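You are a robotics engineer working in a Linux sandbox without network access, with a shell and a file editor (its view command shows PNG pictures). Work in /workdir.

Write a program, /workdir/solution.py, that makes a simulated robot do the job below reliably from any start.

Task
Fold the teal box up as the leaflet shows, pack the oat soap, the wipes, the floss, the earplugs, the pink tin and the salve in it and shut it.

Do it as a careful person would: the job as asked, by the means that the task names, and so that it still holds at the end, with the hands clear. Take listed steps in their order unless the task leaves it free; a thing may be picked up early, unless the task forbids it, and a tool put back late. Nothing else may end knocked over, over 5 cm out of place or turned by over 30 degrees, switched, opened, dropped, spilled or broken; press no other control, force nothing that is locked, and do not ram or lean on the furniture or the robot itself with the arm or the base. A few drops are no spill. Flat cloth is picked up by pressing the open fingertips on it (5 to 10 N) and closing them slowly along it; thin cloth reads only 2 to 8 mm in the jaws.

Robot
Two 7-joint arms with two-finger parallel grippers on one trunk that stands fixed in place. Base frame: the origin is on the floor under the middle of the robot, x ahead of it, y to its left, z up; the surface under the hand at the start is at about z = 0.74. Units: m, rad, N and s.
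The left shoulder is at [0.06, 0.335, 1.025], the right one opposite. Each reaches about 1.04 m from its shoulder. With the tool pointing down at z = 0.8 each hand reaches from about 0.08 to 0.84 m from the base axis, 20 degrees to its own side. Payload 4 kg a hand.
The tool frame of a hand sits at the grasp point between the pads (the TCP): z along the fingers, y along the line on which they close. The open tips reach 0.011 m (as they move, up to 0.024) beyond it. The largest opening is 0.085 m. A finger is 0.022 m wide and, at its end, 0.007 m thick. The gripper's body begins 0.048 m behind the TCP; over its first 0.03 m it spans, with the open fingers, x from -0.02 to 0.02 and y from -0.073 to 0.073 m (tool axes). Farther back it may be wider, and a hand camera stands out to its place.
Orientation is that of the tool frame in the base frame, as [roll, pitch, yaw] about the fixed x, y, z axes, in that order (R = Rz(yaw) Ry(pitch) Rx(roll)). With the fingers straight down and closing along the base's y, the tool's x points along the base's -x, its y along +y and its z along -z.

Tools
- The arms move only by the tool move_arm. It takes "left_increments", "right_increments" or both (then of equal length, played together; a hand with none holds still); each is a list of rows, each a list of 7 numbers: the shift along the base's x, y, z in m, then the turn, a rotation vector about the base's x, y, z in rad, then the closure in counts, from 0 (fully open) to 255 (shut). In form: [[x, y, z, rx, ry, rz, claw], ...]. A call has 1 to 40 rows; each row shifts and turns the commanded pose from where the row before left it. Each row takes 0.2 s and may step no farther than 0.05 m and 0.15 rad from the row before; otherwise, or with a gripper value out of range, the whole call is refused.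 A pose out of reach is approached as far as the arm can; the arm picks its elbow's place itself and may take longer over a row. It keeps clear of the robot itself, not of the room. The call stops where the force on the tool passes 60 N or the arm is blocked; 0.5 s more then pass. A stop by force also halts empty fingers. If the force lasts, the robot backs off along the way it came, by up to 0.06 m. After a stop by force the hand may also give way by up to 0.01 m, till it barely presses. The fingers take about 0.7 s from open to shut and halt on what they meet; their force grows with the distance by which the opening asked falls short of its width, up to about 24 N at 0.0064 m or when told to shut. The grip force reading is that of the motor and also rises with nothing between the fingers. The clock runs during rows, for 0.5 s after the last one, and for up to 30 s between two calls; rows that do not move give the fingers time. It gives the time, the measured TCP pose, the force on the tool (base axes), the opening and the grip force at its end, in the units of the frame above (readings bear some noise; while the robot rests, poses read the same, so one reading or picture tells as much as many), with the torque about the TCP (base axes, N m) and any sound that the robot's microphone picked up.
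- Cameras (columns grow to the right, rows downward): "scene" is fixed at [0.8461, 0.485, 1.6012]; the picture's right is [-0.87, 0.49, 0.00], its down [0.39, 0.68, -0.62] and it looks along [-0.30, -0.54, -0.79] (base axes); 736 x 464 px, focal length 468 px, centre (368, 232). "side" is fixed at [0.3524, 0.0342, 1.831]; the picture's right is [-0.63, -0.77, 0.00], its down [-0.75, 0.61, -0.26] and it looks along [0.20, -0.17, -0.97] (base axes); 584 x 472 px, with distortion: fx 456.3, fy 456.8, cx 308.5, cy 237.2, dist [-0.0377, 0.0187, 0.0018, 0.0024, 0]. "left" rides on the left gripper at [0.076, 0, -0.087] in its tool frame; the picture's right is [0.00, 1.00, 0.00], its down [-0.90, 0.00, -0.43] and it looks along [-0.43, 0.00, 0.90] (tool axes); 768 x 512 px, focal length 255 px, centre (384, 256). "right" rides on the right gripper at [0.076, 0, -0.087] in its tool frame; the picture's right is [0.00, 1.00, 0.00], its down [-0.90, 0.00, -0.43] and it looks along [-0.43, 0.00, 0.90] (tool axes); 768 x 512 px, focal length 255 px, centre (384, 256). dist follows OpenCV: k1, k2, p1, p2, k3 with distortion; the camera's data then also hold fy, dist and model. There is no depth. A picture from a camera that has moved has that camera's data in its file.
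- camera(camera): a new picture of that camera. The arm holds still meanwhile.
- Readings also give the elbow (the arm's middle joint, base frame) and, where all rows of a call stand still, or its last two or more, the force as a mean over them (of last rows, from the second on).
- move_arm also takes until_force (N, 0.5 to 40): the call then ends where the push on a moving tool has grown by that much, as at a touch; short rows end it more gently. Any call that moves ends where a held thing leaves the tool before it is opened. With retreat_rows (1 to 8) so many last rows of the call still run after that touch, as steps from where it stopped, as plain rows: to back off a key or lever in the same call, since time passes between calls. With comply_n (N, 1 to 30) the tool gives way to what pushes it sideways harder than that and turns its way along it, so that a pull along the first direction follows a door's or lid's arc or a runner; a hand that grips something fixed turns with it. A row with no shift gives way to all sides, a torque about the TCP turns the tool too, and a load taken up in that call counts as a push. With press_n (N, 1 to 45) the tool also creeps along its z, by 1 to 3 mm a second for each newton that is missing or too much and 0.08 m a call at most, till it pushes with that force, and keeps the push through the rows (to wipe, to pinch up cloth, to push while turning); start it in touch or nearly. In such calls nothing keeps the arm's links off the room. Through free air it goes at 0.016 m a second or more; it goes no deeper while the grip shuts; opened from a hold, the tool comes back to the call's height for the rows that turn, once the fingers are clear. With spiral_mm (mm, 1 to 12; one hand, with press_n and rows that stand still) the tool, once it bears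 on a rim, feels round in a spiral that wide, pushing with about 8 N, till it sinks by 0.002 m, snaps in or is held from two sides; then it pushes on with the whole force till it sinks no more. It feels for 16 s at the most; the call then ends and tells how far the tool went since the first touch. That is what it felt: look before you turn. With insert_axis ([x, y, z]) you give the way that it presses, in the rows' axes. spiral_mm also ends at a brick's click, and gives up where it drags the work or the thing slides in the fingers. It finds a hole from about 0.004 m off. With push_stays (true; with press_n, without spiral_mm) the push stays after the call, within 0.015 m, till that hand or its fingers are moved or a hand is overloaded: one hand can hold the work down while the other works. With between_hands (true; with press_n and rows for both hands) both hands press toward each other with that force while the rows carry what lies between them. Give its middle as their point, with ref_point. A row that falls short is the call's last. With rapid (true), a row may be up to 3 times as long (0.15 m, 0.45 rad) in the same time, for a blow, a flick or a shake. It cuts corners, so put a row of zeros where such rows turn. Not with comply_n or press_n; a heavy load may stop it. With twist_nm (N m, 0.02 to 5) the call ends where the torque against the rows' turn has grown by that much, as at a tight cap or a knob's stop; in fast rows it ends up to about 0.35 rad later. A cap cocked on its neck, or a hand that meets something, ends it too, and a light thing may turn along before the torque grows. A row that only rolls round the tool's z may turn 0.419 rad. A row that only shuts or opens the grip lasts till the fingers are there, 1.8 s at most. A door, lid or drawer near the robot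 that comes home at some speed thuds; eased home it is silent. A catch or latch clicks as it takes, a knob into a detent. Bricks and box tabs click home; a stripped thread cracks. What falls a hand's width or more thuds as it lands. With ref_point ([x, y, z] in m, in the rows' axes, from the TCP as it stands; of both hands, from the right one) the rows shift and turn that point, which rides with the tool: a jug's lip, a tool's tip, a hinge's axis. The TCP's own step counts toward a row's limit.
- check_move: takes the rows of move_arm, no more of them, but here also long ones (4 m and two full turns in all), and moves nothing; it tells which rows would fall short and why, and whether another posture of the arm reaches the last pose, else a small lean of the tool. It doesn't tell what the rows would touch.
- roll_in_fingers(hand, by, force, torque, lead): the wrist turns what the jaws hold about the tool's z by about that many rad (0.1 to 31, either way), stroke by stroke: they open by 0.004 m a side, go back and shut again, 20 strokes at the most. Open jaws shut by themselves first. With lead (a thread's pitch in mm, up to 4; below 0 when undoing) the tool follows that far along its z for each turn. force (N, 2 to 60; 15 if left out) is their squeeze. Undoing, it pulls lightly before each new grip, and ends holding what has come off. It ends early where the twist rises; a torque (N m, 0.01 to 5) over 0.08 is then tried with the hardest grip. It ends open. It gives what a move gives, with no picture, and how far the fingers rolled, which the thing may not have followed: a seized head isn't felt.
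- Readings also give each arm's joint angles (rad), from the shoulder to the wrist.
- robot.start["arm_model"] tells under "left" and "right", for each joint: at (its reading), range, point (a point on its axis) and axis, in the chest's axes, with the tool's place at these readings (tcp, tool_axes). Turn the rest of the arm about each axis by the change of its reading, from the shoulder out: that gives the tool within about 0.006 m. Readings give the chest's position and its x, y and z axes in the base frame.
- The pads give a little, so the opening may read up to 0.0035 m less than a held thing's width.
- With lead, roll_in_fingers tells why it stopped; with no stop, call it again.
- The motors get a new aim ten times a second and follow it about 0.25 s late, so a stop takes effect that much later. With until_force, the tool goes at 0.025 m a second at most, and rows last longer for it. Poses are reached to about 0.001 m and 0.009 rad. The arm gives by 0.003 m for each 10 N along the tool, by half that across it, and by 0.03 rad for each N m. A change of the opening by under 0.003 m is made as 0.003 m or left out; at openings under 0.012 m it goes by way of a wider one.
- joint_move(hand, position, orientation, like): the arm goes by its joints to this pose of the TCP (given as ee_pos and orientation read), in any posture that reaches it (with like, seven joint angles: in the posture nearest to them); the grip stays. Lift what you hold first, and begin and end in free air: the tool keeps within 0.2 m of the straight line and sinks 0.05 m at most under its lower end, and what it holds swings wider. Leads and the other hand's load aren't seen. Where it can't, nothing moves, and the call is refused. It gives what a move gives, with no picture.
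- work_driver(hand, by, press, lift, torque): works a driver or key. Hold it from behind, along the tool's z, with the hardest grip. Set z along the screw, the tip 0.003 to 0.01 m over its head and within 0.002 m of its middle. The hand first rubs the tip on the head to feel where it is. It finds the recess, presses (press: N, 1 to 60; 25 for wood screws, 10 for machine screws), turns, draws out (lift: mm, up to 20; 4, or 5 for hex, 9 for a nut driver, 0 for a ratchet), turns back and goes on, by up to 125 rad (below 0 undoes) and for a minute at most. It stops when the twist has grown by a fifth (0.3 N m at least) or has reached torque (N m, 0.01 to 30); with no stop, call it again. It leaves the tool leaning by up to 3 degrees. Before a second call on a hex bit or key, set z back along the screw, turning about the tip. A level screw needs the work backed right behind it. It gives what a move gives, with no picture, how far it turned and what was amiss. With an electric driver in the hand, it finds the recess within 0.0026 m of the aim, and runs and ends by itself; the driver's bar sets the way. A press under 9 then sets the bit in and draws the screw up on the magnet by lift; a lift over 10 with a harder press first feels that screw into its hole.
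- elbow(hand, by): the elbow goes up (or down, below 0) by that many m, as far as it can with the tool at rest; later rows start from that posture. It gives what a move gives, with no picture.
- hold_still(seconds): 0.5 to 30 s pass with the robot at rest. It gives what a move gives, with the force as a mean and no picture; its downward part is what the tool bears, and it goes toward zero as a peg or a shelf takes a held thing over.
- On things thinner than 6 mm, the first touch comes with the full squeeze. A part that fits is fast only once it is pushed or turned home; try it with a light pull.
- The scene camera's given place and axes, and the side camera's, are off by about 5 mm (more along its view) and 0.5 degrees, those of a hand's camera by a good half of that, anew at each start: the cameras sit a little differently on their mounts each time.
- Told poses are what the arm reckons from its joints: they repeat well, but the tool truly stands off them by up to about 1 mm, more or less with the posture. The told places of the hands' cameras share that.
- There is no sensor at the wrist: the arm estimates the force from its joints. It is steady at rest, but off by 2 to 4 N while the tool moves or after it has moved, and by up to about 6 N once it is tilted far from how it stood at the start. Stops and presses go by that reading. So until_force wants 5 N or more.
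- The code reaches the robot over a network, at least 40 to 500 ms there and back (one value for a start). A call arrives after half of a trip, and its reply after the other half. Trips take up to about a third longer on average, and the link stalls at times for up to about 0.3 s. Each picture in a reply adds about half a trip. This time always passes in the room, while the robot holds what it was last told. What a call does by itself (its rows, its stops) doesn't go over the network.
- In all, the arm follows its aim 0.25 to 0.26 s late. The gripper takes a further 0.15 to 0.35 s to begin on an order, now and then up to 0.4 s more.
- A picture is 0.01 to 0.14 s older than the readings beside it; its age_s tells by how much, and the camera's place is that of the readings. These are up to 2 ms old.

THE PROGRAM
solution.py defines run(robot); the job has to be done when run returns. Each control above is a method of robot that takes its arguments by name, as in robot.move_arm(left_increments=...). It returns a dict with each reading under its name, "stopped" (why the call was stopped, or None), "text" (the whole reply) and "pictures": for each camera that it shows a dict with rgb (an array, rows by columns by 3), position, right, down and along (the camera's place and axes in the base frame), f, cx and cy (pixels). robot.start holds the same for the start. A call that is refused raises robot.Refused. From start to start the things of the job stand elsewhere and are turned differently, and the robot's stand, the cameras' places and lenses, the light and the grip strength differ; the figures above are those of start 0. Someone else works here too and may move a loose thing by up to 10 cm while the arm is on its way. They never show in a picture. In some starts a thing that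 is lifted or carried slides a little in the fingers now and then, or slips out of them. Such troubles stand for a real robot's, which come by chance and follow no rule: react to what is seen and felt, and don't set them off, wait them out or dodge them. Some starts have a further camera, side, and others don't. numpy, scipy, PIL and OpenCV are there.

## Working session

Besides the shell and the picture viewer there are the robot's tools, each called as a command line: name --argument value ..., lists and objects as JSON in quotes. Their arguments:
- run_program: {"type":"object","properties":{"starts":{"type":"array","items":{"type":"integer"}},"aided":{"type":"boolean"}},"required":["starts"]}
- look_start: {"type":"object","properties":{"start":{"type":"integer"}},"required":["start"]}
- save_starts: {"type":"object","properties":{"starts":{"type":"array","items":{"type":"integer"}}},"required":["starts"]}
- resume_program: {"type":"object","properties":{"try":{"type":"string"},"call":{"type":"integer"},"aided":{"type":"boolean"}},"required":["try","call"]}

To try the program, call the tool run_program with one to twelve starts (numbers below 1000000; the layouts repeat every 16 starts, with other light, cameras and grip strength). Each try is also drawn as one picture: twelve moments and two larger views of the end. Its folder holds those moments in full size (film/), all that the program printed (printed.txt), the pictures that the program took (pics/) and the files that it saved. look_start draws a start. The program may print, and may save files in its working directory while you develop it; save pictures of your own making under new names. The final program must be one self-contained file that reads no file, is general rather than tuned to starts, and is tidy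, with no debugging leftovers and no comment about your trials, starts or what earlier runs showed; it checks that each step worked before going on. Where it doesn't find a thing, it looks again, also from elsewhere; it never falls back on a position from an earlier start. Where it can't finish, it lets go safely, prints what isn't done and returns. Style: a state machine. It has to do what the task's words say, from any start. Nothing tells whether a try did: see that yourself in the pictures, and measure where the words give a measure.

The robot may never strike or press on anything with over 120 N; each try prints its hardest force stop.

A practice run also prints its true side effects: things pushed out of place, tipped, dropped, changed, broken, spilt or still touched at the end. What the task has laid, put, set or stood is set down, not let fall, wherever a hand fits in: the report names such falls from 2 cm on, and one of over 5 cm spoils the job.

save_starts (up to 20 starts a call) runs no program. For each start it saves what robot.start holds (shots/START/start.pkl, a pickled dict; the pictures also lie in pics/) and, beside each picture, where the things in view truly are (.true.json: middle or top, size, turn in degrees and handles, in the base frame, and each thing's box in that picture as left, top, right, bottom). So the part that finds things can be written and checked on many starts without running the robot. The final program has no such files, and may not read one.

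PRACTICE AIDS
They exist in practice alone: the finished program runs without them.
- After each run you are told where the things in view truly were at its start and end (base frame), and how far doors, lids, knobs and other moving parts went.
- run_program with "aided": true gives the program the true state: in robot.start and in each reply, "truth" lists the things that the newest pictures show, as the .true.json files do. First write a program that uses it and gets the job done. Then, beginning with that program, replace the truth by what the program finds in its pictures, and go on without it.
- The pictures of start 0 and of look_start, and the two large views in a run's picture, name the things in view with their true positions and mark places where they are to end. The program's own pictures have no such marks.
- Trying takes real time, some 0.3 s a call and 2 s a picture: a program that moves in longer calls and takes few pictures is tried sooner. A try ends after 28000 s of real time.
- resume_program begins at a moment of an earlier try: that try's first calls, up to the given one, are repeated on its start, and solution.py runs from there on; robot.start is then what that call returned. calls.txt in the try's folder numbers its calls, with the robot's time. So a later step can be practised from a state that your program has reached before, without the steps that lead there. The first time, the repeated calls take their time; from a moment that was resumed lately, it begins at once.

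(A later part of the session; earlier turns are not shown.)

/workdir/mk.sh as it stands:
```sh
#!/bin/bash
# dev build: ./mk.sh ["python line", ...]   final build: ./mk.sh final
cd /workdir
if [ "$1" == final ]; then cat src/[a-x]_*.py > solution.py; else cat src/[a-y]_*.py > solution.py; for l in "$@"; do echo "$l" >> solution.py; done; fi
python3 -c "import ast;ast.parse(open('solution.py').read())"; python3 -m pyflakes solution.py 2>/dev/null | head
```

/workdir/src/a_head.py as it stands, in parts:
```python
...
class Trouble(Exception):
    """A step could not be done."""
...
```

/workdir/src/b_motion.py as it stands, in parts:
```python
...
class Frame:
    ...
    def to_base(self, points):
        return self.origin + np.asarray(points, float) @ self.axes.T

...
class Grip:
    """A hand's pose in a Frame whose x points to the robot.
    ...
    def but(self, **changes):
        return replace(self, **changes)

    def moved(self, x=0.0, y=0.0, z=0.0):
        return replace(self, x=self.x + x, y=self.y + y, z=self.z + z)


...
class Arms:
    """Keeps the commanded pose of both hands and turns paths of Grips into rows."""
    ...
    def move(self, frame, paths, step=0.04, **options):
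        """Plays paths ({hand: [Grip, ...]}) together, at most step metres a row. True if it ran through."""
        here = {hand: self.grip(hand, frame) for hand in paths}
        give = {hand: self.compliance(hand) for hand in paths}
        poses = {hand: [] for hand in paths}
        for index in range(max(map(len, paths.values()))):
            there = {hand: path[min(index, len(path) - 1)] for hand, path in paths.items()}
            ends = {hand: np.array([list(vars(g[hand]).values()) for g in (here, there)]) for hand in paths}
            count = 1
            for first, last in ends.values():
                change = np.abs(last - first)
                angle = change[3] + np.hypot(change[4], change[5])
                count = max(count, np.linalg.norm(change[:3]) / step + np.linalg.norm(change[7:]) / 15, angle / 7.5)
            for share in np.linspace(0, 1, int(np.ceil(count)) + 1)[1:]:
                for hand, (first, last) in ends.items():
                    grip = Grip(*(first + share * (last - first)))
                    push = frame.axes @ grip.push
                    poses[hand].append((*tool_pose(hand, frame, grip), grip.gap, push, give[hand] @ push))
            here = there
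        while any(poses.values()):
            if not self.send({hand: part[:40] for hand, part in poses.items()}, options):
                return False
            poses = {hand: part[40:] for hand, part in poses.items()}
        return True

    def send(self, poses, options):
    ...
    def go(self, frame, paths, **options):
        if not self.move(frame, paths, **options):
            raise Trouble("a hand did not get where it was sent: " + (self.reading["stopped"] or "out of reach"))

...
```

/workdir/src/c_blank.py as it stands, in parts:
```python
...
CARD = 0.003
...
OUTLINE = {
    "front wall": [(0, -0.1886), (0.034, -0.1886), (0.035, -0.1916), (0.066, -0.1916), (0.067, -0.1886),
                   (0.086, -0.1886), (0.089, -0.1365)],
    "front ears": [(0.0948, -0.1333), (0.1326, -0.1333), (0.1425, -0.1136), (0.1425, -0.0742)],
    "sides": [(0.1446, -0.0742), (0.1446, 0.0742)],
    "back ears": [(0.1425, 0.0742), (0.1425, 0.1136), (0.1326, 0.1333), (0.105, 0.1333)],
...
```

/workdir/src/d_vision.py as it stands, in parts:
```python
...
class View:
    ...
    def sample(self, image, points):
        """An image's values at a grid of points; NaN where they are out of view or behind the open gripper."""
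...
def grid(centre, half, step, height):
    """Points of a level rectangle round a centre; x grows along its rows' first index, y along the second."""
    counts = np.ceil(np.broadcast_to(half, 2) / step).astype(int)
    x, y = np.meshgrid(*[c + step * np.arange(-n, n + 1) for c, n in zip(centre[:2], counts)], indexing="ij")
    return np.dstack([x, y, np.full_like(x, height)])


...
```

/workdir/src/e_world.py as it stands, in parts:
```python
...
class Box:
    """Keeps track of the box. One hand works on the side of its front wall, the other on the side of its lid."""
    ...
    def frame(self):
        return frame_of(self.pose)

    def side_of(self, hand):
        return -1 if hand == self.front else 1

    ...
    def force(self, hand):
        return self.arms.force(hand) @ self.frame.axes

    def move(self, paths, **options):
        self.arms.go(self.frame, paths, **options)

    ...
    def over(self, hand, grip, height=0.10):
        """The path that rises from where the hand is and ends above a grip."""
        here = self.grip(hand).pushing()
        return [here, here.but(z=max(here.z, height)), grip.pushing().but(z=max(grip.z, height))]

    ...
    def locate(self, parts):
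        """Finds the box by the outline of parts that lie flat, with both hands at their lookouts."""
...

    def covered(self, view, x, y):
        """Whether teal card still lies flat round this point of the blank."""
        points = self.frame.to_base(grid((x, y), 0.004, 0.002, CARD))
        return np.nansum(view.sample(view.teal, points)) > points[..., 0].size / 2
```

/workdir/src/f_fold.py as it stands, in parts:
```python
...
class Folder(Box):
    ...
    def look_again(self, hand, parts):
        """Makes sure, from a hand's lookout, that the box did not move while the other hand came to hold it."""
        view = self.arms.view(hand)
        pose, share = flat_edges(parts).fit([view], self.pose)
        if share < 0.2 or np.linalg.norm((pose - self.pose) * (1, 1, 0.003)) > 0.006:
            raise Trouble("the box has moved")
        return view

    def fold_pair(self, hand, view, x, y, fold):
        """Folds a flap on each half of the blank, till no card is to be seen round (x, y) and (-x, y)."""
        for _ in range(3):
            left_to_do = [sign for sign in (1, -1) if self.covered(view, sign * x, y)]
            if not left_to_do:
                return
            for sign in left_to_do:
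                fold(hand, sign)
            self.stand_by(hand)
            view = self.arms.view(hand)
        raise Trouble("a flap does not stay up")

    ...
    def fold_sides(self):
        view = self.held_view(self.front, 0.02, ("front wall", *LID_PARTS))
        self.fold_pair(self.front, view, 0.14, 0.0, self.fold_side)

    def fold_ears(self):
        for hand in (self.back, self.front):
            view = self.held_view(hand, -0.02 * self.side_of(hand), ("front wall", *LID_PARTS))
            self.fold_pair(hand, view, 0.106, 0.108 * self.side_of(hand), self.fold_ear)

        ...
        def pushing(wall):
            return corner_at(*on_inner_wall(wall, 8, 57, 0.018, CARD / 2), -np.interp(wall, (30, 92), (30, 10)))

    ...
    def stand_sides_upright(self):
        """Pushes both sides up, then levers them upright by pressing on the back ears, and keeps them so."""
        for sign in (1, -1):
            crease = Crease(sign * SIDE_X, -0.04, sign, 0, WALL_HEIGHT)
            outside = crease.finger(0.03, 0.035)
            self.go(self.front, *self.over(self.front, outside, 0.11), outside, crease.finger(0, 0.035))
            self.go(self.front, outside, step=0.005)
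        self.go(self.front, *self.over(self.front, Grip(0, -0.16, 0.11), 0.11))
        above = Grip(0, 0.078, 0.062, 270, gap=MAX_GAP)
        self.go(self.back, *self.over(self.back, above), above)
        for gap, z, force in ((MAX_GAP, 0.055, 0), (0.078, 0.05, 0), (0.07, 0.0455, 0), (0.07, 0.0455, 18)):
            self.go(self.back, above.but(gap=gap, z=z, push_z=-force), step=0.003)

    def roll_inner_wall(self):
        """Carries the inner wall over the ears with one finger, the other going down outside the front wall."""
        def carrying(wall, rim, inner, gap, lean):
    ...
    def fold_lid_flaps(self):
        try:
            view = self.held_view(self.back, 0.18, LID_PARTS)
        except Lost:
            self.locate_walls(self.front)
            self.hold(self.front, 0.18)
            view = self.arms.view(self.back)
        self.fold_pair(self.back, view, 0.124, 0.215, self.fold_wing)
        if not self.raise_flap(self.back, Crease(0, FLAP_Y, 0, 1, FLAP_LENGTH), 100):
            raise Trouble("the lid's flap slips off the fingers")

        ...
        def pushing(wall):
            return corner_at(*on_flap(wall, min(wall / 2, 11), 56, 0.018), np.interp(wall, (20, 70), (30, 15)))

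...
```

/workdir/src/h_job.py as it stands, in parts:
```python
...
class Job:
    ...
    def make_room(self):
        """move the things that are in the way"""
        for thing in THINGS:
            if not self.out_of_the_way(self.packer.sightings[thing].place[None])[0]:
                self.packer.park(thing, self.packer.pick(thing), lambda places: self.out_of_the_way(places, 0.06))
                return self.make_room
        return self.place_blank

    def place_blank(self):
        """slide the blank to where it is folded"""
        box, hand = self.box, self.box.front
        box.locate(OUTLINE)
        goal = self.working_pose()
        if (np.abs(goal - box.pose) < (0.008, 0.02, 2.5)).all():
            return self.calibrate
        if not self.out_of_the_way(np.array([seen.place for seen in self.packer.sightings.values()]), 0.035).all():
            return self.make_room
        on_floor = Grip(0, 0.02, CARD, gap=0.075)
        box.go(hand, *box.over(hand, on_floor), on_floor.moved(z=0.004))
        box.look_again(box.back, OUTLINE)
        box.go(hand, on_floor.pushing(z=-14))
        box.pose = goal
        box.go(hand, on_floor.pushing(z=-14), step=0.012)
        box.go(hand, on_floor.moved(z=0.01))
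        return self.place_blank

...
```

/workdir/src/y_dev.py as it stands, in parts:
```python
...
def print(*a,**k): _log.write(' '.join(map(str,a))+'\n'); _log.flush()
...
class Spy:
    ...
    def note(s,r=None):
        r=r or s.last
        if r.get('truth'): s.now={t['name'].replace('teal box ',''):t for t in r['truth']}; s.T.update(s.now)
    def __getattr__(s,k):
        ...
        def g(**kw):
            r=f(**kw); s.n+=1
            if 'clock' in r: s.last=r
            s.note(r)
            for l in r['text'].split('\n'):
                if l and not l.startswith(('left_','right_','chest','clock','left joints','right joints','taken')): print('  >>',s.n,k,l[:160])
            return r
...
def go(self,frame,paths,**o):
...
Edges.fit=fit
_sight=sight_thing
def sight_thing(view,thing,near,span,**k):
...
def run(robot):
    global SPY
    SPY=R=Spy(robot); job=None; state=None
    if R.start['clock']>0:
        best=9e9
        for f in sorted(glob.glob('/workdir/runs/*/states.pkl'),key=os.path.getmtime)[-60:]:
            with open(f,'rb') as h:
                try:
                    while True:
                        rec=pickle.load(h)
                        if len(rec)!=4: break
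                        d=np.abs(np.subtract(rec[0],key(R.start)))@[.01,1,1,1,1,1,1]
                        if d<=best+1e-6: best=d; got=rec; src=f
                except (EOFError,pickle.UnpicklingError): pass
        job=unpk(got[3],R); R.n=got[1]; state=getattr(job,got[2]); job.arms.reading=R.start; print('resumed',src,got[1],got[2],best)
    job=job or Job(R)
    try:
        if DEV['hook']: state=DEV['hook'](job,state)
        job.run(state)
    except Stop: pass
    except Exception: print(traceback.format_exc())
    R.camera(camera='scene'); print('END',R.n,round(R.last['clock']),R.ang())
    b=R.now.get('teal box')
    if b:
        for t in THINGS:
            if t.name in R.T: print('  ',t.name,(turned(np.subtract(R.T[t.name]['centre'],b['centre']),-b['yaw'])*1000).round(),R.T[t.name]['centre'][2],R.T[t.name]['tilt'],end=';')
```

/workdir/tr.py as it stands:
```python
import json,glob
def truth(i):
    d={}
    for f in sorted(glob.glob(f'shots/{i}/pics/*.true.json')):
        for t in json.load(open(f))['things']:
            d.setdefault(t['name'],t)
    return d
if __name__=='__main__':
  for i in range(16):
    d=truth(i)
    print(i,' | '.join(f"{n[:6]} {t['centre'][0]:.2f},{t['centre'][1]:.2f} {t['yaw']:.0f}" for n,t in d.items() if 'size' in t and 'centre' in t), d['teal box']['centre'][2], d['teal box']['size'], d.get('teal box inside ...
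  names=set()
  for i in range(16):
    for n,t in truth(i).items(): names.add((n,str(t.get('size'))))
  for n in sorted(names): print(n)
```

View /workdir/runs/041_start13/film.png

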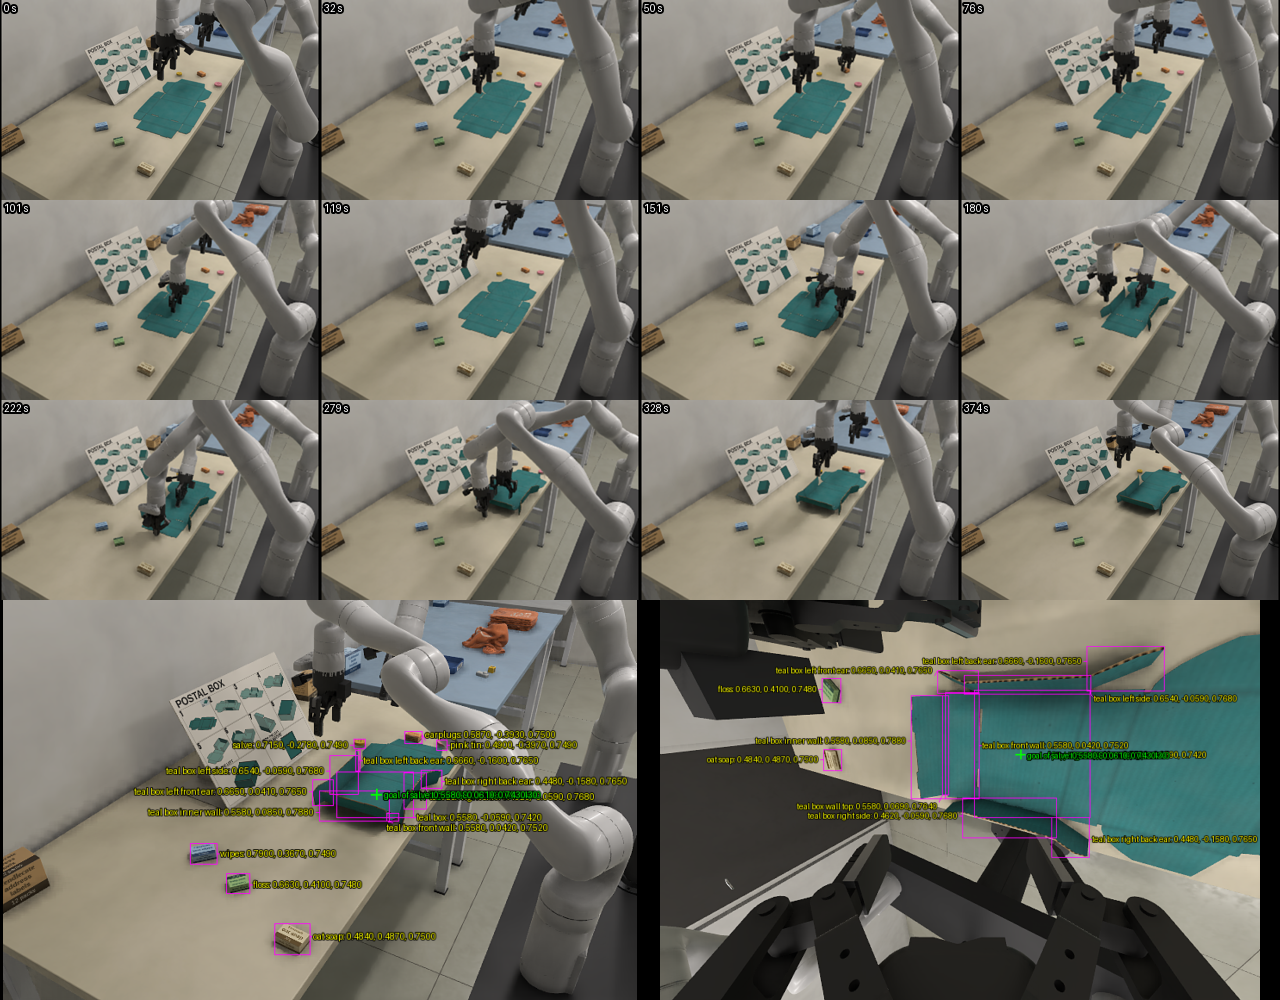

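```bash
cd /workdir && cat lib.py && ls runs/041_start13/pics | head -80 | tr '\n' ' ' && cat m.py && sed -n 1,12p runs/041_start13/calls.txt | cut -c1-200
```

```text
import glob,json,cv2,numpy as np
exec(''.join(open(f).read() for f in sorted(glob.glob('/workdir/src/[a-e]_*.py'))))
from tr import truth
np.set_printoptions(precision=4,suppress=True,linewidth=200)
def pic(f):
    c=json.load(open(f[:-4]+'.json')); c['rgb']=cv2.imread(f)[...,::-1].copy(); return c
def views(run,mounts):
    out=[]
    for f in sorted(glob.glob(run+'/pics/*t.png'),key=lambda f:int(f.split('/')[-1].split('_')[0])):
        h=f.split('_')[-1][:-4]; p=pic(f); v=View(p,mounts[h]); v.hand=h; v.file=f; v.bgr=p['rgb'][...,::-1].copy(); out.append(v)
    return out
def true_pose(T):
    """box pose from all listed pivots (flat blank)"""
    b=T['teal box']; L={'front wall':(0,-.1032),'wall top':(0,-.1330),'inner wall':(0,-.1630),'back wall':(0,.1031),'lid':(0,.2011),'lid flap':(0,.2949),'right side':(.118,0),'left side':(-.118,0)}
    P=[(0,0)];Q=[b['centre'][:2]]
    for n,p in L.items():
        if 'teal box '+n in T: P.append(p);Q.append(T['teal box '+n]['centre'][:2])
    P=np.array(P);Q=np.array(Q)
    return least_squares(lambda v:(v[:2]+turned(P,v[2])-Q).ravel(),[*b['centre'][:2],b['yaw']%360]).x
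000_left.json 000_left.png 000_right.json 000_right.png 000_scene.json 000_scene.png 000_side.json 000_side.png 006_left.json 006_left.png 007_right.json 007_right.png 009_left.json 009_left.png 010_right.json 010_right.png 015_right.json 015_right.png 018_right.json 018_right.png 031_right.json 031_right.png 033_right.json 033_right.png 045_left.json 045_left.png 046_right.json 046_right.png 048_right.json 048_right.png 059_left.json 059_left.png 060_right.json 060_right.png 062_right.json 062_right.png 072_left.json 072_left.png 073_right.json 073_right.png 076_left.json 076_left.png 077_right.json 077_right.png 080_left.json 080_left.png 081_right.json 081_right.png 083_left.json 083_left.png 084_right.json 084_right.png 087_left.json 087_left.png 088_right.json 088_right.png 091_left.json 091_left.png 092_right.json 092_right.png 096_left.json 096_left.png 116_left.json 116_left.png 118_left.json 118_left.png 120_right.json 120_right.png 123_right.json 123_right.png 126_left.json 126_left.png 127_right.json 127_right.png 130_left.json 130_left.png 133_left.json 133_left.png 134_right.json 134_right.png import sys,glob,cv2,numpy as np
# m.py RUN [pattern|indices] : montage of program's pictures
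run=sorted(glob.glob(f'runs/{int(sys.argv[1]):03d}_*'))[int(sys.argv[4]) if len(sys.argv)>4 else 0]
fs=[f for f in sorted(glob.glob(run+'/pics/*.png'),key=lambda f:int(f.split('/')[-1].split('_')[0])) if not f.split('/')[-1].startswith('000')]
sel=sys.argv[2] if len(sys.argv)>2 else ':'
if ':' in sel: fs=eval(f'fs[{sel}]')
elif sel[0].isalpha(): fs=[f for f in fs if sel in f]
else: fs=[fs[int(i)] for i in sel.split(',')]
nc=int(sys.argv[3]) if len(sys.argv)>3 else 2
w=min(768,1536//nc); h=w*2//3
ims=[]
for f in fs:
    im=cv2.imread(f); k=min(w/im.shape[1],h/im.shape[0]); im=cv2.resize(im,None,fx=k,fy=k,interpolation=cv2.INTER_AREA)
    o=np.zeros((h,w,3),np.uint8); o[:im.shape[0],:im.shape[1]]=im[:h,:w]; cv2.putText(o,f.split('/')[-1][:-4],(4,16),0,.5,(0,0,255),2); ims.append(o)
while len(ims)%nc: ims.append(ims[0]*0)
cv2.imwrite('v/a.png',np.vstack([np.hstack(ims[i:i+nc]) for i in range(0,len(ims),nc)]))
print(len(fs))
1 9.2 s joint_move
2 17.9 s joint_move
3 19.0 s move_arm
4 19.4 s camera
5 20.0 s camera
6 22.3 s move_arm
7 22.7 s camera
8 23.3 s camera
9 32.5 s move_arm
10 35.4 s move_arm
11 35.7 s camera
12 38.7 s move_arm
```

```bash
cd /workdir && python3 - <<'E'
import re
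def sub(f,a,b,n=1):
    s=open(f).read(); assert s.count(a)>=1,(f,a); open(f,'w').write(s.replace(a,b) if n==0 else s.replace(a,b,n))
# motion: tolerant of passing through places just out of reach
sub('src/b_motion.py','''        while any(poses.values()):
            if not self.send({hand: part[:40] for hand, part in poses.items()}, options):
                return False
            poses = {hand: part[40:] for hand, part in poses.items()}
        return True
''','''        while True:
            arrived = self.send({hand: part[:40] for hand, part in poses.items()}, options)
            poses = {hand: part[40:] for hand, part in poses.items()}
            if self.reading["stopped"] or not any(poses.values()):
                return arrived
''')
sub('src/b_motion.py','''        if not self.move(frame, paths, **options):
            raise Trouble(''','''        """Like move, but the hands have to arrive. On the way they may fall short at the edge of their reach."""
        if self.move(frame, paths, **options):
            return
        if self.reading["stopped"] or not self.move(frame, {hand: path[-1:] for hand, path in paths.items()}, **options):
            raise Trouble(''')
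sub('src/e_world.py','''    def covered(self, view, x, y):
        """Whether teal card still lies flat round this point of the blank."""
        points = self.frame.to_base(grid((x, y), 0.004, 0.002, CARD))
        return np.nansum(view.sample(view.teal, points)) > points[..., 0].size / 2
''','''    def covered(self, view, x, y, half=0.004):
        """Whether teal card hides a good part of the table round this point of the flat blank."""
        points = self.frame.to_base(grid((x, y), half, 0.002, CARD))
        return np.nansum(view.sample(view.teal, points)) > 0.22 * points[..., 0].size
''')
sub('src/f_fold.py','''    def fold_pair(self, hand, view, x, y, fold):
        """Folds a flap on each half of the blank, till no card is to be seen round (x, y) and (-x, y)."""
        for _ in range(3):
            left_to_do = [sign for sign in (1, -1) if self.covered(view, sign * x, y)]''','''    def fold_pair(self, hand, view, fold, x, y, half=0.004):
        """Folds a flap on each half of the blank, till no card is to be seen round (x, y) and (-x, y)."""
        for _ in range(3):
            left_to_do = [sign for sign in (1, -1) if self.covered(view, sign * x, y, half)]''')
sub('src/f_fold.py','view, 0.14, 0.0, self.fold_side)','view, self.fold_side, 0.14, 0.0)')
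sub('src/f_fold.py','view, 0.106, 0.108 * self.side_of(hand), self.fold_ear)','view, self.fold_ear, 0.12, 0.1 * self.side_of(hand), (0.018, 0.01))')
sub('src/f_fold.py','view, 0.124, 0.215, self.fold_wing)','view, self.fold_wing, 0.124, 0.215)')
sub('src/f_fold.py','''            self.go(self.back, above.but(gap=gap, z=z, push_z=-force), step=0.003)
''','''            self.go(self.back, above.but(gap=gap, z=z, push_z=-force), step=0.003)
        if self.force(self.back)[2] < 5:
            raise Trouble("the back ears are not under the fingers")
''')
sub('src/f_fold.py','''    def fold_pair(''','''    def slide(self, goal, parts):
        """Slides the card over the table, with one hand pressing on its floor and the other on its lid."""
        touching = {self.front: Grip(0, -0.03, CARD), self.back: Grip(0, 0.2, CARD)}
        pressing = {hand: [grip.pushing(z=-12)] for hand, grip in touching.items()}
        for hand, grip in touching.items():
            self.go(hand, *self.over(hand, grip), grip.moved(z=0.004))
            if hand == self.front:
                self.look_again(self.back, parts)
        self.move(pressing)
        for self.pose in np.linspace(self.pose, goal, 5)[1:]:
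            self.move(pressing, step=0.012)
        self.move({hand: [grip, grip.moved(z=0.01)] for hand, grip in touching.items()})

    def fold_pair(''')
sub('src/h_job.py','''        box, hand = self.box, self.box.front
        box.locate(OUTLINE)''','''        box = self.box
        box.locate(OUTLINE)''')
s=open('src/h_job.py').read()
a=s.index("        on_floor = Grip(0, 0.02"); b=s.index("        return self.place_blank\n",a)
s=s[:a]+"        box.slide(goal, OUTLINE)\n"+s[b:]
open('src/h_job.py','w').write(s)
sub('src/y_dev.py','_sight=sight_thing','''_cov=Box.covered
def cov(self,view,x,y,half=.004):
    p=self.frame.to_base(grid((x,y),half,.002,CARD)); t=view.sample(view.teal,p)
    print('  # covered',x,y,round(float(np.nansum(t)/t.size),2),'nan' if np.isnan(t).any() else ''); return _cov(self,view,x,y,half)
Box.covered=cov
_view=Arms.view
def view(self,hand):
    v=_view(self,hand); v.n=self.robot.n; return v
Arms.view=view
_sight=sight_thing''')
sub('src/y_dev.py',"            s.note(r)","            s.note(r)\n            if k=='camera':\n                p=r['pictures'][kw['camera']]; cv2.imwrite(f'c{s.n}.jpg',p['rgb'][...,::-1],[1,95]); pickle.dump({a:b for a,b in p.items() if a!='rgb'},open(f'c{s.n}.pkl','wb'))")
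E
cat > ll <<'E'
#!/bin/bash
# ./ll [NNN] [-v]: without -v only states, troubles, robot notes and vision lines
cd /workdir; n=${1:-$(ls runs|tail -1|cut -c1-3)}; for d in runs/${n}_*; do echo "#### $d"; sed "s/  */ /g; s/\[ /[/g; s/ \]/]/g; s/\[0\.\([0-9]*\), \(-\?\)0\.\([0-9]*\), 0.74[0-9]*\]/(\1,\2\3)/; s/\.0 t0//" $d/log.txt | cut -c1-220; done
E
./mk.sh
```

```text
(no output)
```

run_program --starts '[13]' --aided true

```text
start 13: the program ran to its end; ended at 560 s after 264 calls; force stops 0; side effects: none; picture: runs/042_start13/film.png
truly, at the start (base frame, m): teal box middle [0.581, 0.1, 0.741], turned -177.0 degrees; oat soap middle [0.484, 0.487, 0.75], turned 178.0 degrees; teal box inside top [0.581, 0.098, 0.743], turned -177.0 degrees; wipes middle [0.79, 0.367, 0.749], turned -132.0 degrees; floss middle [0.663, 0.41, 0.748], turned 49.0 degrees; earplugs middle [0.589, -0.312, 0.75], turned 154.0 degrees; pink tin middle [0.458, -0.235, 0.749], turned -106.0 degrees; salve middle [0.703, -0.246, 0.749], turned -96.0 degrees; teal box right lid wing middle [0.486, -0.111, 0.741], turned to 0.0 degrees (shut 90.0, open 0.0); teal box lid middle [0.593, -0.101, 0.741], turned to 0.0 degrees (shut 90.0, open 0.0); teal box lid flap middle [0.599, -0.195, 0.741], turned to 0.0 degrees (shut 90.0, open 0.0); teal box right back ear middle [0.469, -0.01, 0.741], turned to 0.0 degrees (shut 90.0, open 0.0); teal box back wall middle [0.587, -0.003, 0.741], turned to -0.0 degrees (shut 90.0, open 0.0); teal box left lid wing middle [0.7, -0.098, 0.741], turned to 0.0 degrees (shut 90.0, open 0.0); teal box inner wall middle [0.571, 0.262, 0.741], turned to -0.0 degrees (shut 90.0, open 0.0); teal box wall top middle [0.573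, 0.233, 0.741], turned to -0.0 degrees (shut 90.0, open 0.0)
truly, at the end (base frame, m): teal box middle [0.548, 0.085, 0.741], turned -178.0 degrees; oat soap middle [0.484, 0.487, 0.75], turned 178.0 degrees; teal box inside top [0.548, 0.083, 0.743], turned -178.0 degrees; wipes middle [0.79, 0.367, 0.749], turned -132.0 degrees; floss middle [0.663, 0.41, 0.748], turned 49.0 degrees; earplugs middle [0.587, -0.371, 0.75], turned 156.0 degrees; pink tin middle [0.493, -0.37, 0.749], turned -106.0 degrees; salve middle [0.703, -0.246, 0.749], turned -96.0 degrees; teal box right back ear middle [0.481, 0.006, 0.774], turned to 82.9 degrees (shut 90.0, open 0.0); teal box left back ear middle [0.618, 0.009, 0.773], turned to 82.4 degrees (shut 90.0, open 0.0); teal box inner wall middle [0.544, 0.236, 0.772], turned to 40.5 degrees (shut 90.0, open 0.0); teal box back wall middle [0.551, -0.019, 0.742], turned to 0.0 degrees (shut 90.0, open 0.0); teal box wall top middle [0.544, 0.217, 0.751], turned to 1.8 degrees (shut 90.0, open 0.0); teal box right front ear middle [0.477, 0.159, 0.774], turned to 84.5 degrees (shut 90.0, open 0.0); teal box left front ear middle [0.614, 0.161, 0.773], turned to 86.8 degrees (shut 90.0, open 0.0); teal box right side middle [0.451, 0.082, 0.768], turned to 77.4 degrees (shut 90.0, open 0.0)
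truly, parts that move: teal box right lid wing turns from 90 (shut) to 0 (open) degrees: 0 at the start, 0 to 0.4 on the way, 0.3 at the end; teal box lid turns from 90 (shut) to 0 (open) degrees: 0 at the start, -0.3 to 0 on the way, -0.1 at the end; teal box lid flap turns from 90 (shut) to 0 (open) degrees: 0 at the start, 0 to 0.3 on the way, 0.3 at the end; teal box right back ear turns from 90 (shut) to 0 (open) degrees: 0 at the start, -28.9 to 170.1 on the way, 82.9 at the end; teal box back wall turns from 90 (shut) to 0 (open) degrees: -0 at the start, -0 to 0.3 on the way, 0 at the end; teal box left lid wing turns from 90 (shut) to 0 (open) degrees: 0 at the start, 0 to 0.1 on the way, 0.1 at the end; teal box inner wall turns from 90 (shut) to 0 (open) degrees: -0 at the start, -0 to 93.2 on the way, 40.5 at the end; teal box wall top turns from 90 (shut) to 0 (open) degrees: -0 at the start, -0 to 16 on the way, 1.8 at the end
```

```bash
cd /workdir; ./ll | awk '/== place_blank/{p=1} p' | grep -v "raise_flap\|fold_over" | cut -c1-150 | head -110
```

```text
== place_blank call 32 t 73 (581,1) -177 
 # fit 2 [0.5813 0.0995 183.1392] 0.79 err [-0.2 0.5] 0.1
 36 slide:5 l e[1 0 0] F[1 1 1] g0 (581,1) -177 
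 # fit 1 [0.5812 0.1 183.0909] 0.62 err [-0.2 -0.] 0.1
 38 slide:5 r e[-1 0 1] F[0 1 0] g0 (581,1) -177 
 39 slide:8 l e[2 -1 0] F[3 1 13] g0 r e[1 1 0] F[1 0 10] g0 (581,1) -177 
 40 slide:10 l e[-2 -4 0] F[-1 -3 11] g0 r e[-2 -1 0] F[-5 -2 9] g0 (579,098) -177 
 41 slide:10 l e[-2 -3 0] F[-2 -4 14] g0 r e[-1 -1 0] F[-4 -2 9] g0 (575,094) -178 
 42 slide:10 l e[0 -3 0] F[-1 -4 12] g0 r e[-1 -1 0] F[-4 -1 8] g0 (57,089) -178 
 43 slide:10 l e[-1 -4 0] F[-3 -2 11] g0 r e[-1 -1 0] F[-3 -1 7] g0 (566,086) -179 
 44 slide:11 l e[0 -1 0] F[0 0 -2] g0 r e[0 0 1] F[1 1 1] g0 (565,085) -179 
== place_blank call 44 t 92 (565,085) -179 
 # fit 2 [0.5648 0.085 181.0166] 0.79 err [0.2 0.] 0.0
== calibrate call 47 t 96 (565,085) -179 
 # fit 8 [0.5653 0.0849 181.3464] 1.0 err [-0.2 0.1] 0.3 [0. -0.5 -7.9 -3.6 2.5 -6.7] [1. -1.4 -3.6 -0.2 0.8 -4.3]
== sides call 59 t 115 (565,085) -179 
 # fit 2 [0.5656 0.0845 181.3227] 1.0 err [-0.6 0.5] 0.3
 63 hold:3 r e[1 2 2] F[0 1 -1] g0 (565,085) -179 
 64 hold:4 r e[2 2 -2] F[-1 0 32] g0 (565,085) -179 
 # fit 1 [0.5658 0.0843 181.3083] 0.6 err [-0.8 0.7] 0.3
 # covered 0.14 0.0 0.82 
 # covered -0.14 0.0 1.0 
 # covered 0.14 0.0 0.0 
 # covered -0.14 0.0 0.0 
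== ears call 84 t 175 (566,084) -179 lbe=-25 ls=79 rbe=-22 rs=78
 # fit 2 [0.5663 0.0837 180.968] 1.0 err [-0.3 0.3] -0.0
 88 hold:3 l e[-2 -1 1] F[3 1 -3] g0 (566,084) -179 lfe=-25 ls=79 rfe=-22 rs=78
 89 hold:4 l e[-2 -2 -2] F[1 1 30] g0 (566,084) -179 lfe=-25 ls=79 rfe=-22 rs=78
 # fit 1 [0.566 0.0836 181.0105] 0.9 err [-0. 0.4] 0.0
 # covered 0.12 0.1 0.84 
 # covered -0.12 0.1 0.68 
 91 fold_ear:10 r e[1 1 2] F[1 0 0] g0 (566,084) -179 lfe=-25 ls=79 rbe=-22 rfe=-22 rs=78
 92 fold_ear:11 r e[1 1 2] F[-2 1 -1] g0 (566,084) -179 lfe=-25 ls=79 rbe=170 rfe=-22 rs=78
 93 fold_ear:12 r e[1 2 1] F[0 0 -1] g0 (566,084) -179 lfe=-25 ls=79 rbe=89 rfe=-22 rs=78
 94 fold_ear:10 r e[1 0 1] F[0 1 0] g0 (566,084) -179 lbe=-25 lfe=-25 ls=79 rbe=89 rs=78
 95 fold_ear:11 r e[1 1 1] F[1 1 0] g0 (566,084) -179 lbe=169 lfe=-25 ls=79 rbe=89 rs=78
 96 fold_ear:12 r e[1 1 2] F[0 0 0] g0 (566,084) -179 lbe=88 lfe=-25 ls=79 rbe=89 rfe=-22 rs=78
 # covered 0.12 0.1 0.0 
 # covered -0.12 0.1 0.0 
 # fit 2 [0.5654 0.0838 181.0739] 1.0 err [-0.3 1.3] 0.1
 102 hold:3 r e[0 1 2] F[1 0 1] g0 (565,085) -179 lbe=88 ls=79 rbe=89 rs=78
 103 hold:4 r e[2 2 -2] F[0 1 32] g0 (565,085) -179 lbe=88 ls=79 rbe=89 rs=78
 # fit 1 [0.5653 0.0838 181.0565] 0.6 err [-0.3 1.2] 0.1
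 # covered 0.12 -0.1 0.84 
 # covered -0.12 -0.1 0.6 
 105 fold_ear:10 l e[-2 -1 1] F[2 -1 0] g0 (565,085) -179 lbe=88 ls=79 rbe=89 rfe=-22 rs=78
 106 fold_ear:11 l e[-2 -1 1] F[2 -1 -1] g0 (565,085) -179 lbe=88 ls=79 rbe=89 rfe=162 rs=67
 107 fold_ear:12 l e[-3 -1 1] F[4 0 -1] g0 (565,085) -179 lbe=88 ls=79 rbe=89 rfe=85 rs=67
 108 fold_ear:10 l e[-3 -1 1] F[2 1 -1] g0 (565,085) -179 lbe=88 lfe=-25 ls=79 rbe=89 rfe=85 rs=67
 109 fold_ear:11 l e[-2 -1 1] F[4 1 0] g0 (565,085) -179 lbe=88 lfe=167 ls=67 rbe=89 rs=67
 110 fold_ear:12 l e[-2 -2 1] F[3 1 -1] g0 (565,085) -179 lbe=88 lfe=87 ls=67 rbe=89 rfe=85 rs=67
 # covered 0.12 -0.1 0.0 
 # covered -0.12 -0.1 0.0 
== front_wall call 112 t 242 (565,085) -179 lbe=88 lfe=87 ls=67 rbe=89 rfe=85 rs=67
 # fit 2 [0.5656 0.0838 180.9752] 1.0 err [-0.6 1.2] -0.0
 116 hold:3 r e[0 1 2] F[1 1 0] g0 (565,085) -179 lbe=88 lfe=87 ls=67 rbe=89 rfe=85 rs=67
 117 hold:4 r e[1 2 -1] F[-2 0 32] g0 (565,085) -179 lbe=88 lfe=87 ls=67 rbe=89 rfe=85 rs=67
 # fit 1 [0.566 0.0838 180.8585] 0.41 err [-1. 1.2] -0.1
 # covered 0 -0.183 1.0 
 123 raise_front_wall:11 l e[-1 0 0] F[4 1 0] g0 (565,084) -179 iw=46 lbe=88 ls=67 rbe=89 rs=67 wt=3
 124 raise_front_wall:12 l e[-1 -1 2] F[2 0 0] g0 (565,084) -179 fw=13 iw=47 lbe=88 lfe=87 rbe=89 rfe=84 wt=2
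 125 raise_front_wall:13 l e[-1 -1 1] F[3 0 0] g0 (565,084) -179 fw=11 iw=40 lbe=88 ls=67 rbe=89 rs=67 wt=2
 126 stand_sides_upright:5 l e[1 0 0] F[7 -1 2] g0 (565,084) -179 fw=10 lbe=88 lfe=87 ls=67 rbe=89 rfe=84 rs=91
 127 stand_sides_upright:6 l e[-2 0 1] F[1 1 0] g0 (565,084) -179 fw=10 lbe=88 lfe=87 ls=67 rbe=89 rfe=85 rs=77
 128 stand_sides_upright:5 l e[-2 0 0] F[0 1 -1] g0 (565,084) -179 fw=10 lbe=88 lfe=87 ls=89 rbe=89 rfe=85 rs=77
 129 stand_sides_upright:6 l e[-1 0 1] F[3 0 0] g0 (565,084) -179 fw=10 lbe=88 lfe=87 ls=78 rbe=89 rfe=85 rs=77
 130 stand_sides_upright:7 l e[-2 1 1] F[2 0 -1] g0 (565,084) -179 iw=40 lbe=88 ls=78 rbe=89 rfe=85 rs=77 wt=2
 131 stand_sides_upright:9 r e[1 1 1] F[0 0 0] g85 (565,084) -179 fw=10 iw=40 lbe=88 ls=78 rbe=89 rs=77 wt=2
 132 stand_sides_upright:11 r e[1 1 1] F[0 0 1] g85 (565,084) -179 iw=40 lbe=88 ls=78 rbe=89 rs=77 wt=2
 133 stand_sides_upright:11 r e[1 1 3] F[0 1 3] g79 (565,084) -179 iw=40 lbe=88 ls=80 rbe=89 rs=81 wt=2
 134 stand_sides_upright:11 r e[1 1 4] F[0 1 4] g68 (565,084) -179 iw=40 lbe=88 ls=85 rbe=89 rs=86 wt=2
 135 stand_sides_upright:11 r e[4 3 -9] F[-1 0 3] g74 (565,084) -179 iw=40 lbe=86 ls=90 rbe=87 rs=90 wt=2
While about to raise the front wall, roll it over the ears and lock its tabs: the back ears are not under the fingers
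== front_wall call 139 t 309 (562,084) -179 iw=40 lbe=86 lfe=87 rbe=86 rfe=84 rs=77 wt=2
 # fit 2 [0.5631 0.0834 180.8841] 1.0 err [-1.1 0.6] -0.1
 143 hold:3 r e[2 0 -1] F[0 1 0] g0 (562,084) -179 fw=9 lbe=86 lfe=87 ls=75 rbe=86 rfe=84 rs=77
 144 hold:4 r e[1 0 -2] F[-2 -1 36] g0 (562,084) -179 fw=9 lbe=86 lfe=87 ls=75 rbe=86 rfe=84 rs=77
 # fit 1 [0.5629 0.0835 180.9537] 0.41 err [-0.8 0.5] -0.0
 # covered 0 -0.183 0.0 
 146 stand_sides_upright:5 l e[2 0 1] F[3 1 0] g0 (562,084) -179 fw=9 lbe=86 lfe=87 ls=75 rbe=86 rfe=84 rs=91
 147 stand_sides_upright:6 l e[1 0 1] F[1 1 1] g0 (562,084) -179 fw=9 lbe=86 lfe=87 ls=75 rbe=86 rfe=84 rs=77
 148 stand_sides_upright:5 l e[0 0 1] F[-2 1 0] g0 (562,084) -179 fw=9 lbe=86 lfe=87 ls=92 rbe=86 rfe=84 rs=77
 149 stand_sides_upright:6 l e[2 -1 2] F[2 0 0] g0 (562,084) -179 fw=9 lbe=86 lfe=87 ls=78 rbe=86 rfe=84 rs=77
 150 stand_sides_upright:7 l e[0 0 1] F[3 -1 0] g0 (562,084) -179 iw=40 lbe=86 lfe=87 ls=78 rbe=86 rs=77 wt=2
 151 stand_sides_upright:9 r e[2 0 -1] F[-1 0 -1] g85 (562,084) -179 fw=9 iw=40 lbe=86 ls=78 rbe=86 rs=77 wt=2
 152 stand_sides_upright:11 r e[1 0 0] F[-1 0 3] g85 (562,084) -179 iw=40 lbe=86 ls=78 rbe=86 rs=78 wt=2
 153 stand_sides_upright:11 r e[1 0 1] F[0 0 4] g76 (562,084) -179 iw=40 lbe=86 ls=85 rbe=86 rs=85 wt=2
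 154 stand_sides_upright:11 r e[1 0 0] F[-1 0 4] g69 (562,084) -179 iw=40 lbe=86 ls=90 rbe=86 rs=90 wt=2
 155 stand_sides_upright:11 r e[4 1 -10] F[-1 0 7] g72 (562,084) -179 iw=40 lbe=85 ls=92 rbe=85 rs=91 wt=2
 156 roll_inner_wall:10 l e[1 -1 1] F[3 0 0] g0 (562,084) -179 fw=9 iw=40 lbe=85 lfe=87 rbe=85 rs=91 wt=2
 157 roll_inner_wall:11 l e[1 -1 0] F[2 1 -1] g40 (562,084) -179 fw=9 iw=40 lbe=85 lfe=87 ls=92 rbe=85 wt=2
 158 roll_inner_wall:12 l e[0 -1 0] F[1 1 0] g36 (562,084) -179 fw=9 iw=40 lbe=85 lfe=87 rbe=85 rfe=85 wt=2
 159 roll_inner_wall:13 l e[0 -2 0] F[3 0 -1] g27 (562,084) -179 fw=9 iw=40 lbe=85 lfe=87 rbe=85 rfe=85 wt=2
 160 lock_inner_wall:7 l e[0 -1 2] F[2 1 2] g3 (562,084) -179 fw=9 iw=40 lbe=85 lfe=91 rbe=85 rfe=85 wt=2
 161 lock_inner_wall:8 l e[0 1 4] F[2 3 22] g3 (562,084) -179 fw=9 iw=40 lbe=85 lfe=91 rbe=85 rfe=85 wt=2
 162 lock_inner_wall:9 r e[2 0 -1] F[-1 1 0] g0 (562,084) -179 fw=9 iw=40 lbe=85 lfe=91 ls=92 rfe=85 rs=77 wt=2
 163 lock_inner_wall:10 r e[0 0 -2] F[-2 0 5] g0 (562,084) -179 fw=9 iw=40 lbe=85 lfe=91 ls=92 rfe=85 rs=83 wt=2
 164 lock_inner_wall:12 r e[-3 3 -7] F[-9 0 34] g0 (562,084) -179.0 t1 fw=9 iw=40 lfe=91 ls=92 rbe=85 rfe=87 rs=92 wt=2
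 165 lock_inner_wall:13 l e[1 0 4] F[3 1 38] g3 (562,084) -179.0 t1 fw=9 iw=40 lfe=91 ls=92 rbe=85 rfe=87 rs=92 wt=2
 166 lock_inner_wall:14 l e[0 -1 4] F[5 0 6] g3 (562,084) -179.0 t1 fw=9 iw=40 lfe=90 ls=92 rbe=85 rfe=87 rs=92 wt=2
 167 lock_inner_wall:15 l e[0 -1 1] F[2 -1 -1] g30 (561,084) -179.0 t1 fw=9 iw=40 lfe=87 ls=78 rbe=85 rfe=87 rs=92 wt=2
 168 lock_inner_wall:18 r e[-2 3 -6] F[-6 0 21] g0 (56,084) -179.0 t1 fw=9 iw=40 lfe=87 ls=78 rbe=85 rfe=87 rs=92 wt=2
 169 lock_inner_wall:19 l e[0 -1 0] F[3 -1 -1] g3 (56,084) -179 fw=9 iw=40 lbe=85 lfe=91 ls=78 rfe=87 rs=92 wt=2
 170 lock_inner_wall:12 r e[-1 3 -6] F[-5 1 36] g0 (56,084) -179 fw=9 iw=40 lfe=91 ls=78 rbe=85 rfe=87 rs=92 wt=2
 171 lock_inner_wall:13 l e[4 -2 -8] F[3 0 18] g3 (56,084) -179.0 t1 fw=9 iw=40 lfe=89 ls=89 rbe=85 rfe=87 rs=92 wt=2
 172 lock_inner_wall:14 l e[3 -2 -3] F[4 -1 -2] g3 (56,085) -179.0 t1 fw=9 iw=40 lfe=90 ls=85 rbe=85 rfe=87 rs=92 wt=2
 173 lock_inner_wall:15 l e[1 -1 1] F[1 0 -2] g30 (559,084) -179.0 t1 fw=9 iw=40 lfe=87 ls=78 rbe=85 rfe=87 rs=92 wt=2
 174 lock_inner_wall:18 r e[0 2 -6] F[-5 0 22] g0 (559,084) -179.0 t1 fw=9 iw=40 lfe=87 ls=78 rbe=85 rfe=87 rs=92 wt=2
 175 lock_inner_wall:19 l e[1 -1 1] F[1 -2 -2] g3 (559,084) -179.0 t1 fw=9 iw=40 lbe=85 lfe=92 ls=78 rfe=87 rs=92 wt=2
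 176 lock_inner_wall:12 r e[0 2 -6] F[-4 2 35] g0 (558,084) -179.0 t1 fw=9 iw=40 lbe=85 lfe=92 ls=78 rfe=87 rs=92 wt=2
```

```bash
cd /workdir && ls old; cat old/e10.py old/e14.py | cut -c1-220; grep -n "raise_fl" runs/042_start13/log.txt | sed -n 9,12p | cut -c1-200
```

```text
e1.py
e10.py
e11.py
e12.py
e13.py
e14.py
e15.py
e16.py
e17.py
e18.py
e19.py
e2.py
e3.py
e4.py
e5.py
e6.py
e7.py
e8.py
e8h.py
e9.py
y_dev_old.py
def chain(th,p1,p2,d,off):
    p=np.array([FRONT_Y,.0015])
    for l,a in ((WALL_HEIGHT,th),(RIM_WIDTH,th+p1),(d,th+p1+p2),(off,th+p1+p2-90)): p=p+l*np.array([-cos(a),sin(a)])
    return p
def body(robot,A,J,F,L,log):
    def nar(th,lean,p1=8,p2=57):
        p=chain(th,p1,p2,.018,.0015)
        return Grip(0,p[0]-.011*cos(lean),max(p[1]-.022*sin(lean),.002),270,0,-lean)
    g=nar(0,30).moved(y=-.03)
    J.go(F,*J.over(F,g.moved(y=-.02)),g.moved(y=-.02,z=.03),g); log('behind',F)
    for a in [(0,30),(15,30),(30,30),(45,25),(60,20),(75,15),(92,10)]:
        J.go(F,nar(*a),step=.01); log(str(a),F)
    A.picture('scene')
    J.go(F,nar(75,15),nar(60,20),nar(45,25).moved(y=-.01),nar(45,25).moved(y=-.03)); log('released',F)
    def at(th,p1,p2,gap,lean,d=.034):
        p=chain(th,p1,p2,d,.0035)
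        m=p-(gap/2+.002)*np.array([cos(lean),sin(lean)])
        return Grip(0,m[0],m[1]-(gap/2+.004)*sin(lean),180,0,-lean,gap)
    g=at(45,3,42,0,25).moved(y=-.025)
    J.go(F,g,g); log('behind',F); A.picture('scene')
    for a in [(45,3,42,0,25),(60,6,50,0,15),(75,9,60,0,5),(85,12,68,.02,0),(90,25,70,.04,0),(90,40,72,.045,0),(90,55,75,.042,0),(90,65,80,.034,0),(90,75,85,.026,0)]:
        J.go(F,at(*a),step=.01); log(str(a),F)
        if a[1] in (25,65): A.picture(F); A.picture('scene')
    g=Grip(0,-.0733,.02,gap=.014)
    J.go(F,g,g,g,step=.005); log('pinch',F)
    g=g.but(gap=.0)
    J.go(F,g,g,g,step=.005); log('pinch',F)
    J.go(F,g.but(gap=.04),g.but(gap=.04),g.but(gap=.04),g.but(gap=.04,z=.1)); log('free',F)
    A.picture(F); A.picture('scene')
def roll(robot,A,J,F,L,log):
    def at(th,p1,p2,gap,lean,d=.034):
        p=np.array(on_inner_wall(th,p1,p2,d,.0035))
        m=p-(gap/2+.002)*np.array([cos(lean),sin(lean)])
        return Grip(0,m[0],m[1]-(gap/2+.004)*sin(lean),180,0,-lean,gap)
    g=at(45,3,42,0,25).moved(y=-.025)
    J.go(F,g,g); log('behind',F); A.picture('scene')
    for a in [(45,3,42,0,25),(60,6,50,0,15),(75,9,60,0,5),(85,12,68,.02,0),(88,15,80,.04,0),(88,20,92,.045,0),(88,35,95,.042,0),(90,50,95,.034,0),(90,70,90,.026,0)]:
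        J.go(F,at(*a),step=.01); log(str(a),F)
        if a[1] in (15,50): A.picture(F); A.picture('scene')
        if J.force(F)[2]>18: return
    g=Grip(0,-.0733,.02,gap=.014)
    J.go(F,g,g,g,step=.005); log('pinch',F)
    g=g.but(gap=.0)
    J.go(F,g,g,g,step=.005); log('pinch',F)
    J.go(F,g.but(gap=.04)); J.go(F,g.but(gap=.04,z=.1)); log('free',F)
    A.picture(F); A.picture('scene')
def body(robot,A,J,F,L,log):
    if not robot.saved:
        J.move({F:[Grip(0.0,-.2,.2)],L:[Grip(0.0,.25,.2)]})
        J.hold(L,.02)
        for sx in (1,-1): J.fold_side(sx); log('side',F)
        J.move({L:J.over(L,Grip(0,.2,.12)),F:[J.grip(F).but(z=.1)]})
        J.hold(F,-.02); A.picture('scene')
        for sx in (1,-1): J.fold_ear(L,sx,168); log('eardone',L)
        J.stand_by(F); J.hold(L,.02); A.picture('scene')
    if robot.n<35:
        for sx in (1,-1): J.fold_ear(F,sx,165); log('eardone',F)
        J.raise_front_wall(); log('raised',F)
        for sx in (1,-1):
            c=Crease(sx*SIDE_X,-.04,sx,0,WALL_HEIGHT); g=c.finger(.03,.035)
            J.go(F,*J.over(F,g,.11),g,c.finger(0,.035)); log('erect',F); J.go(F,g,step=.005); log('erected',F)
        J.go(F,*J.over(F,Grip(0,-.16,.11),.11))
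    g=Grip(0,.078,.062,270,gap=.085)
    J.go(L,*J.over(L,g),g); log('above',L); A.picture(L); A.picture('scene')
    for gap,z,f in ((.085,.055,0),(.078,.050,0),(.070,.0455,0),(.070,.0455,-10)):
        J.go(L,g.but(gap=gap,z=z,push_z=f),step=.003); log(f'ears {gap} {z}',L)
    A.picture(L); A.picture('scene')
    roll(robot,A,J,F,L,log)
60:  77 raise_flap:12 l e[-1 -3 -1] F[-13  -3   4] g0 r e[ 2  3 -2] F[ 6  1 33] g0 [0.566, 0.084, 0.741] -179.0 t0 ls=39 rbe=-22 rs=78
61:  78 raise_flap:15 l e[-1 -3  0] F[-8 -2  9] g0 [0.566, 0.084, 0.741] -179.0 t0 ls=65 rbe=-22 rs=78
62:  79 raise_flap:17 l e[-1 -1  0] F[ 2 -1  0] g0 r e[ 2  3 -2] F[ 0  2 33] g0 [0.566, 0.084, 0.741] -179.0 t0 ls=30 rbe=-22 rs=78
103:  119 raise_flap:8 l e[-1 -1  0] F[ 0 -1  1] g0 [0.565, 0.085, 0.741] -179.0 t0 lbe=88 ls=67 rbe=89 rs=67
```

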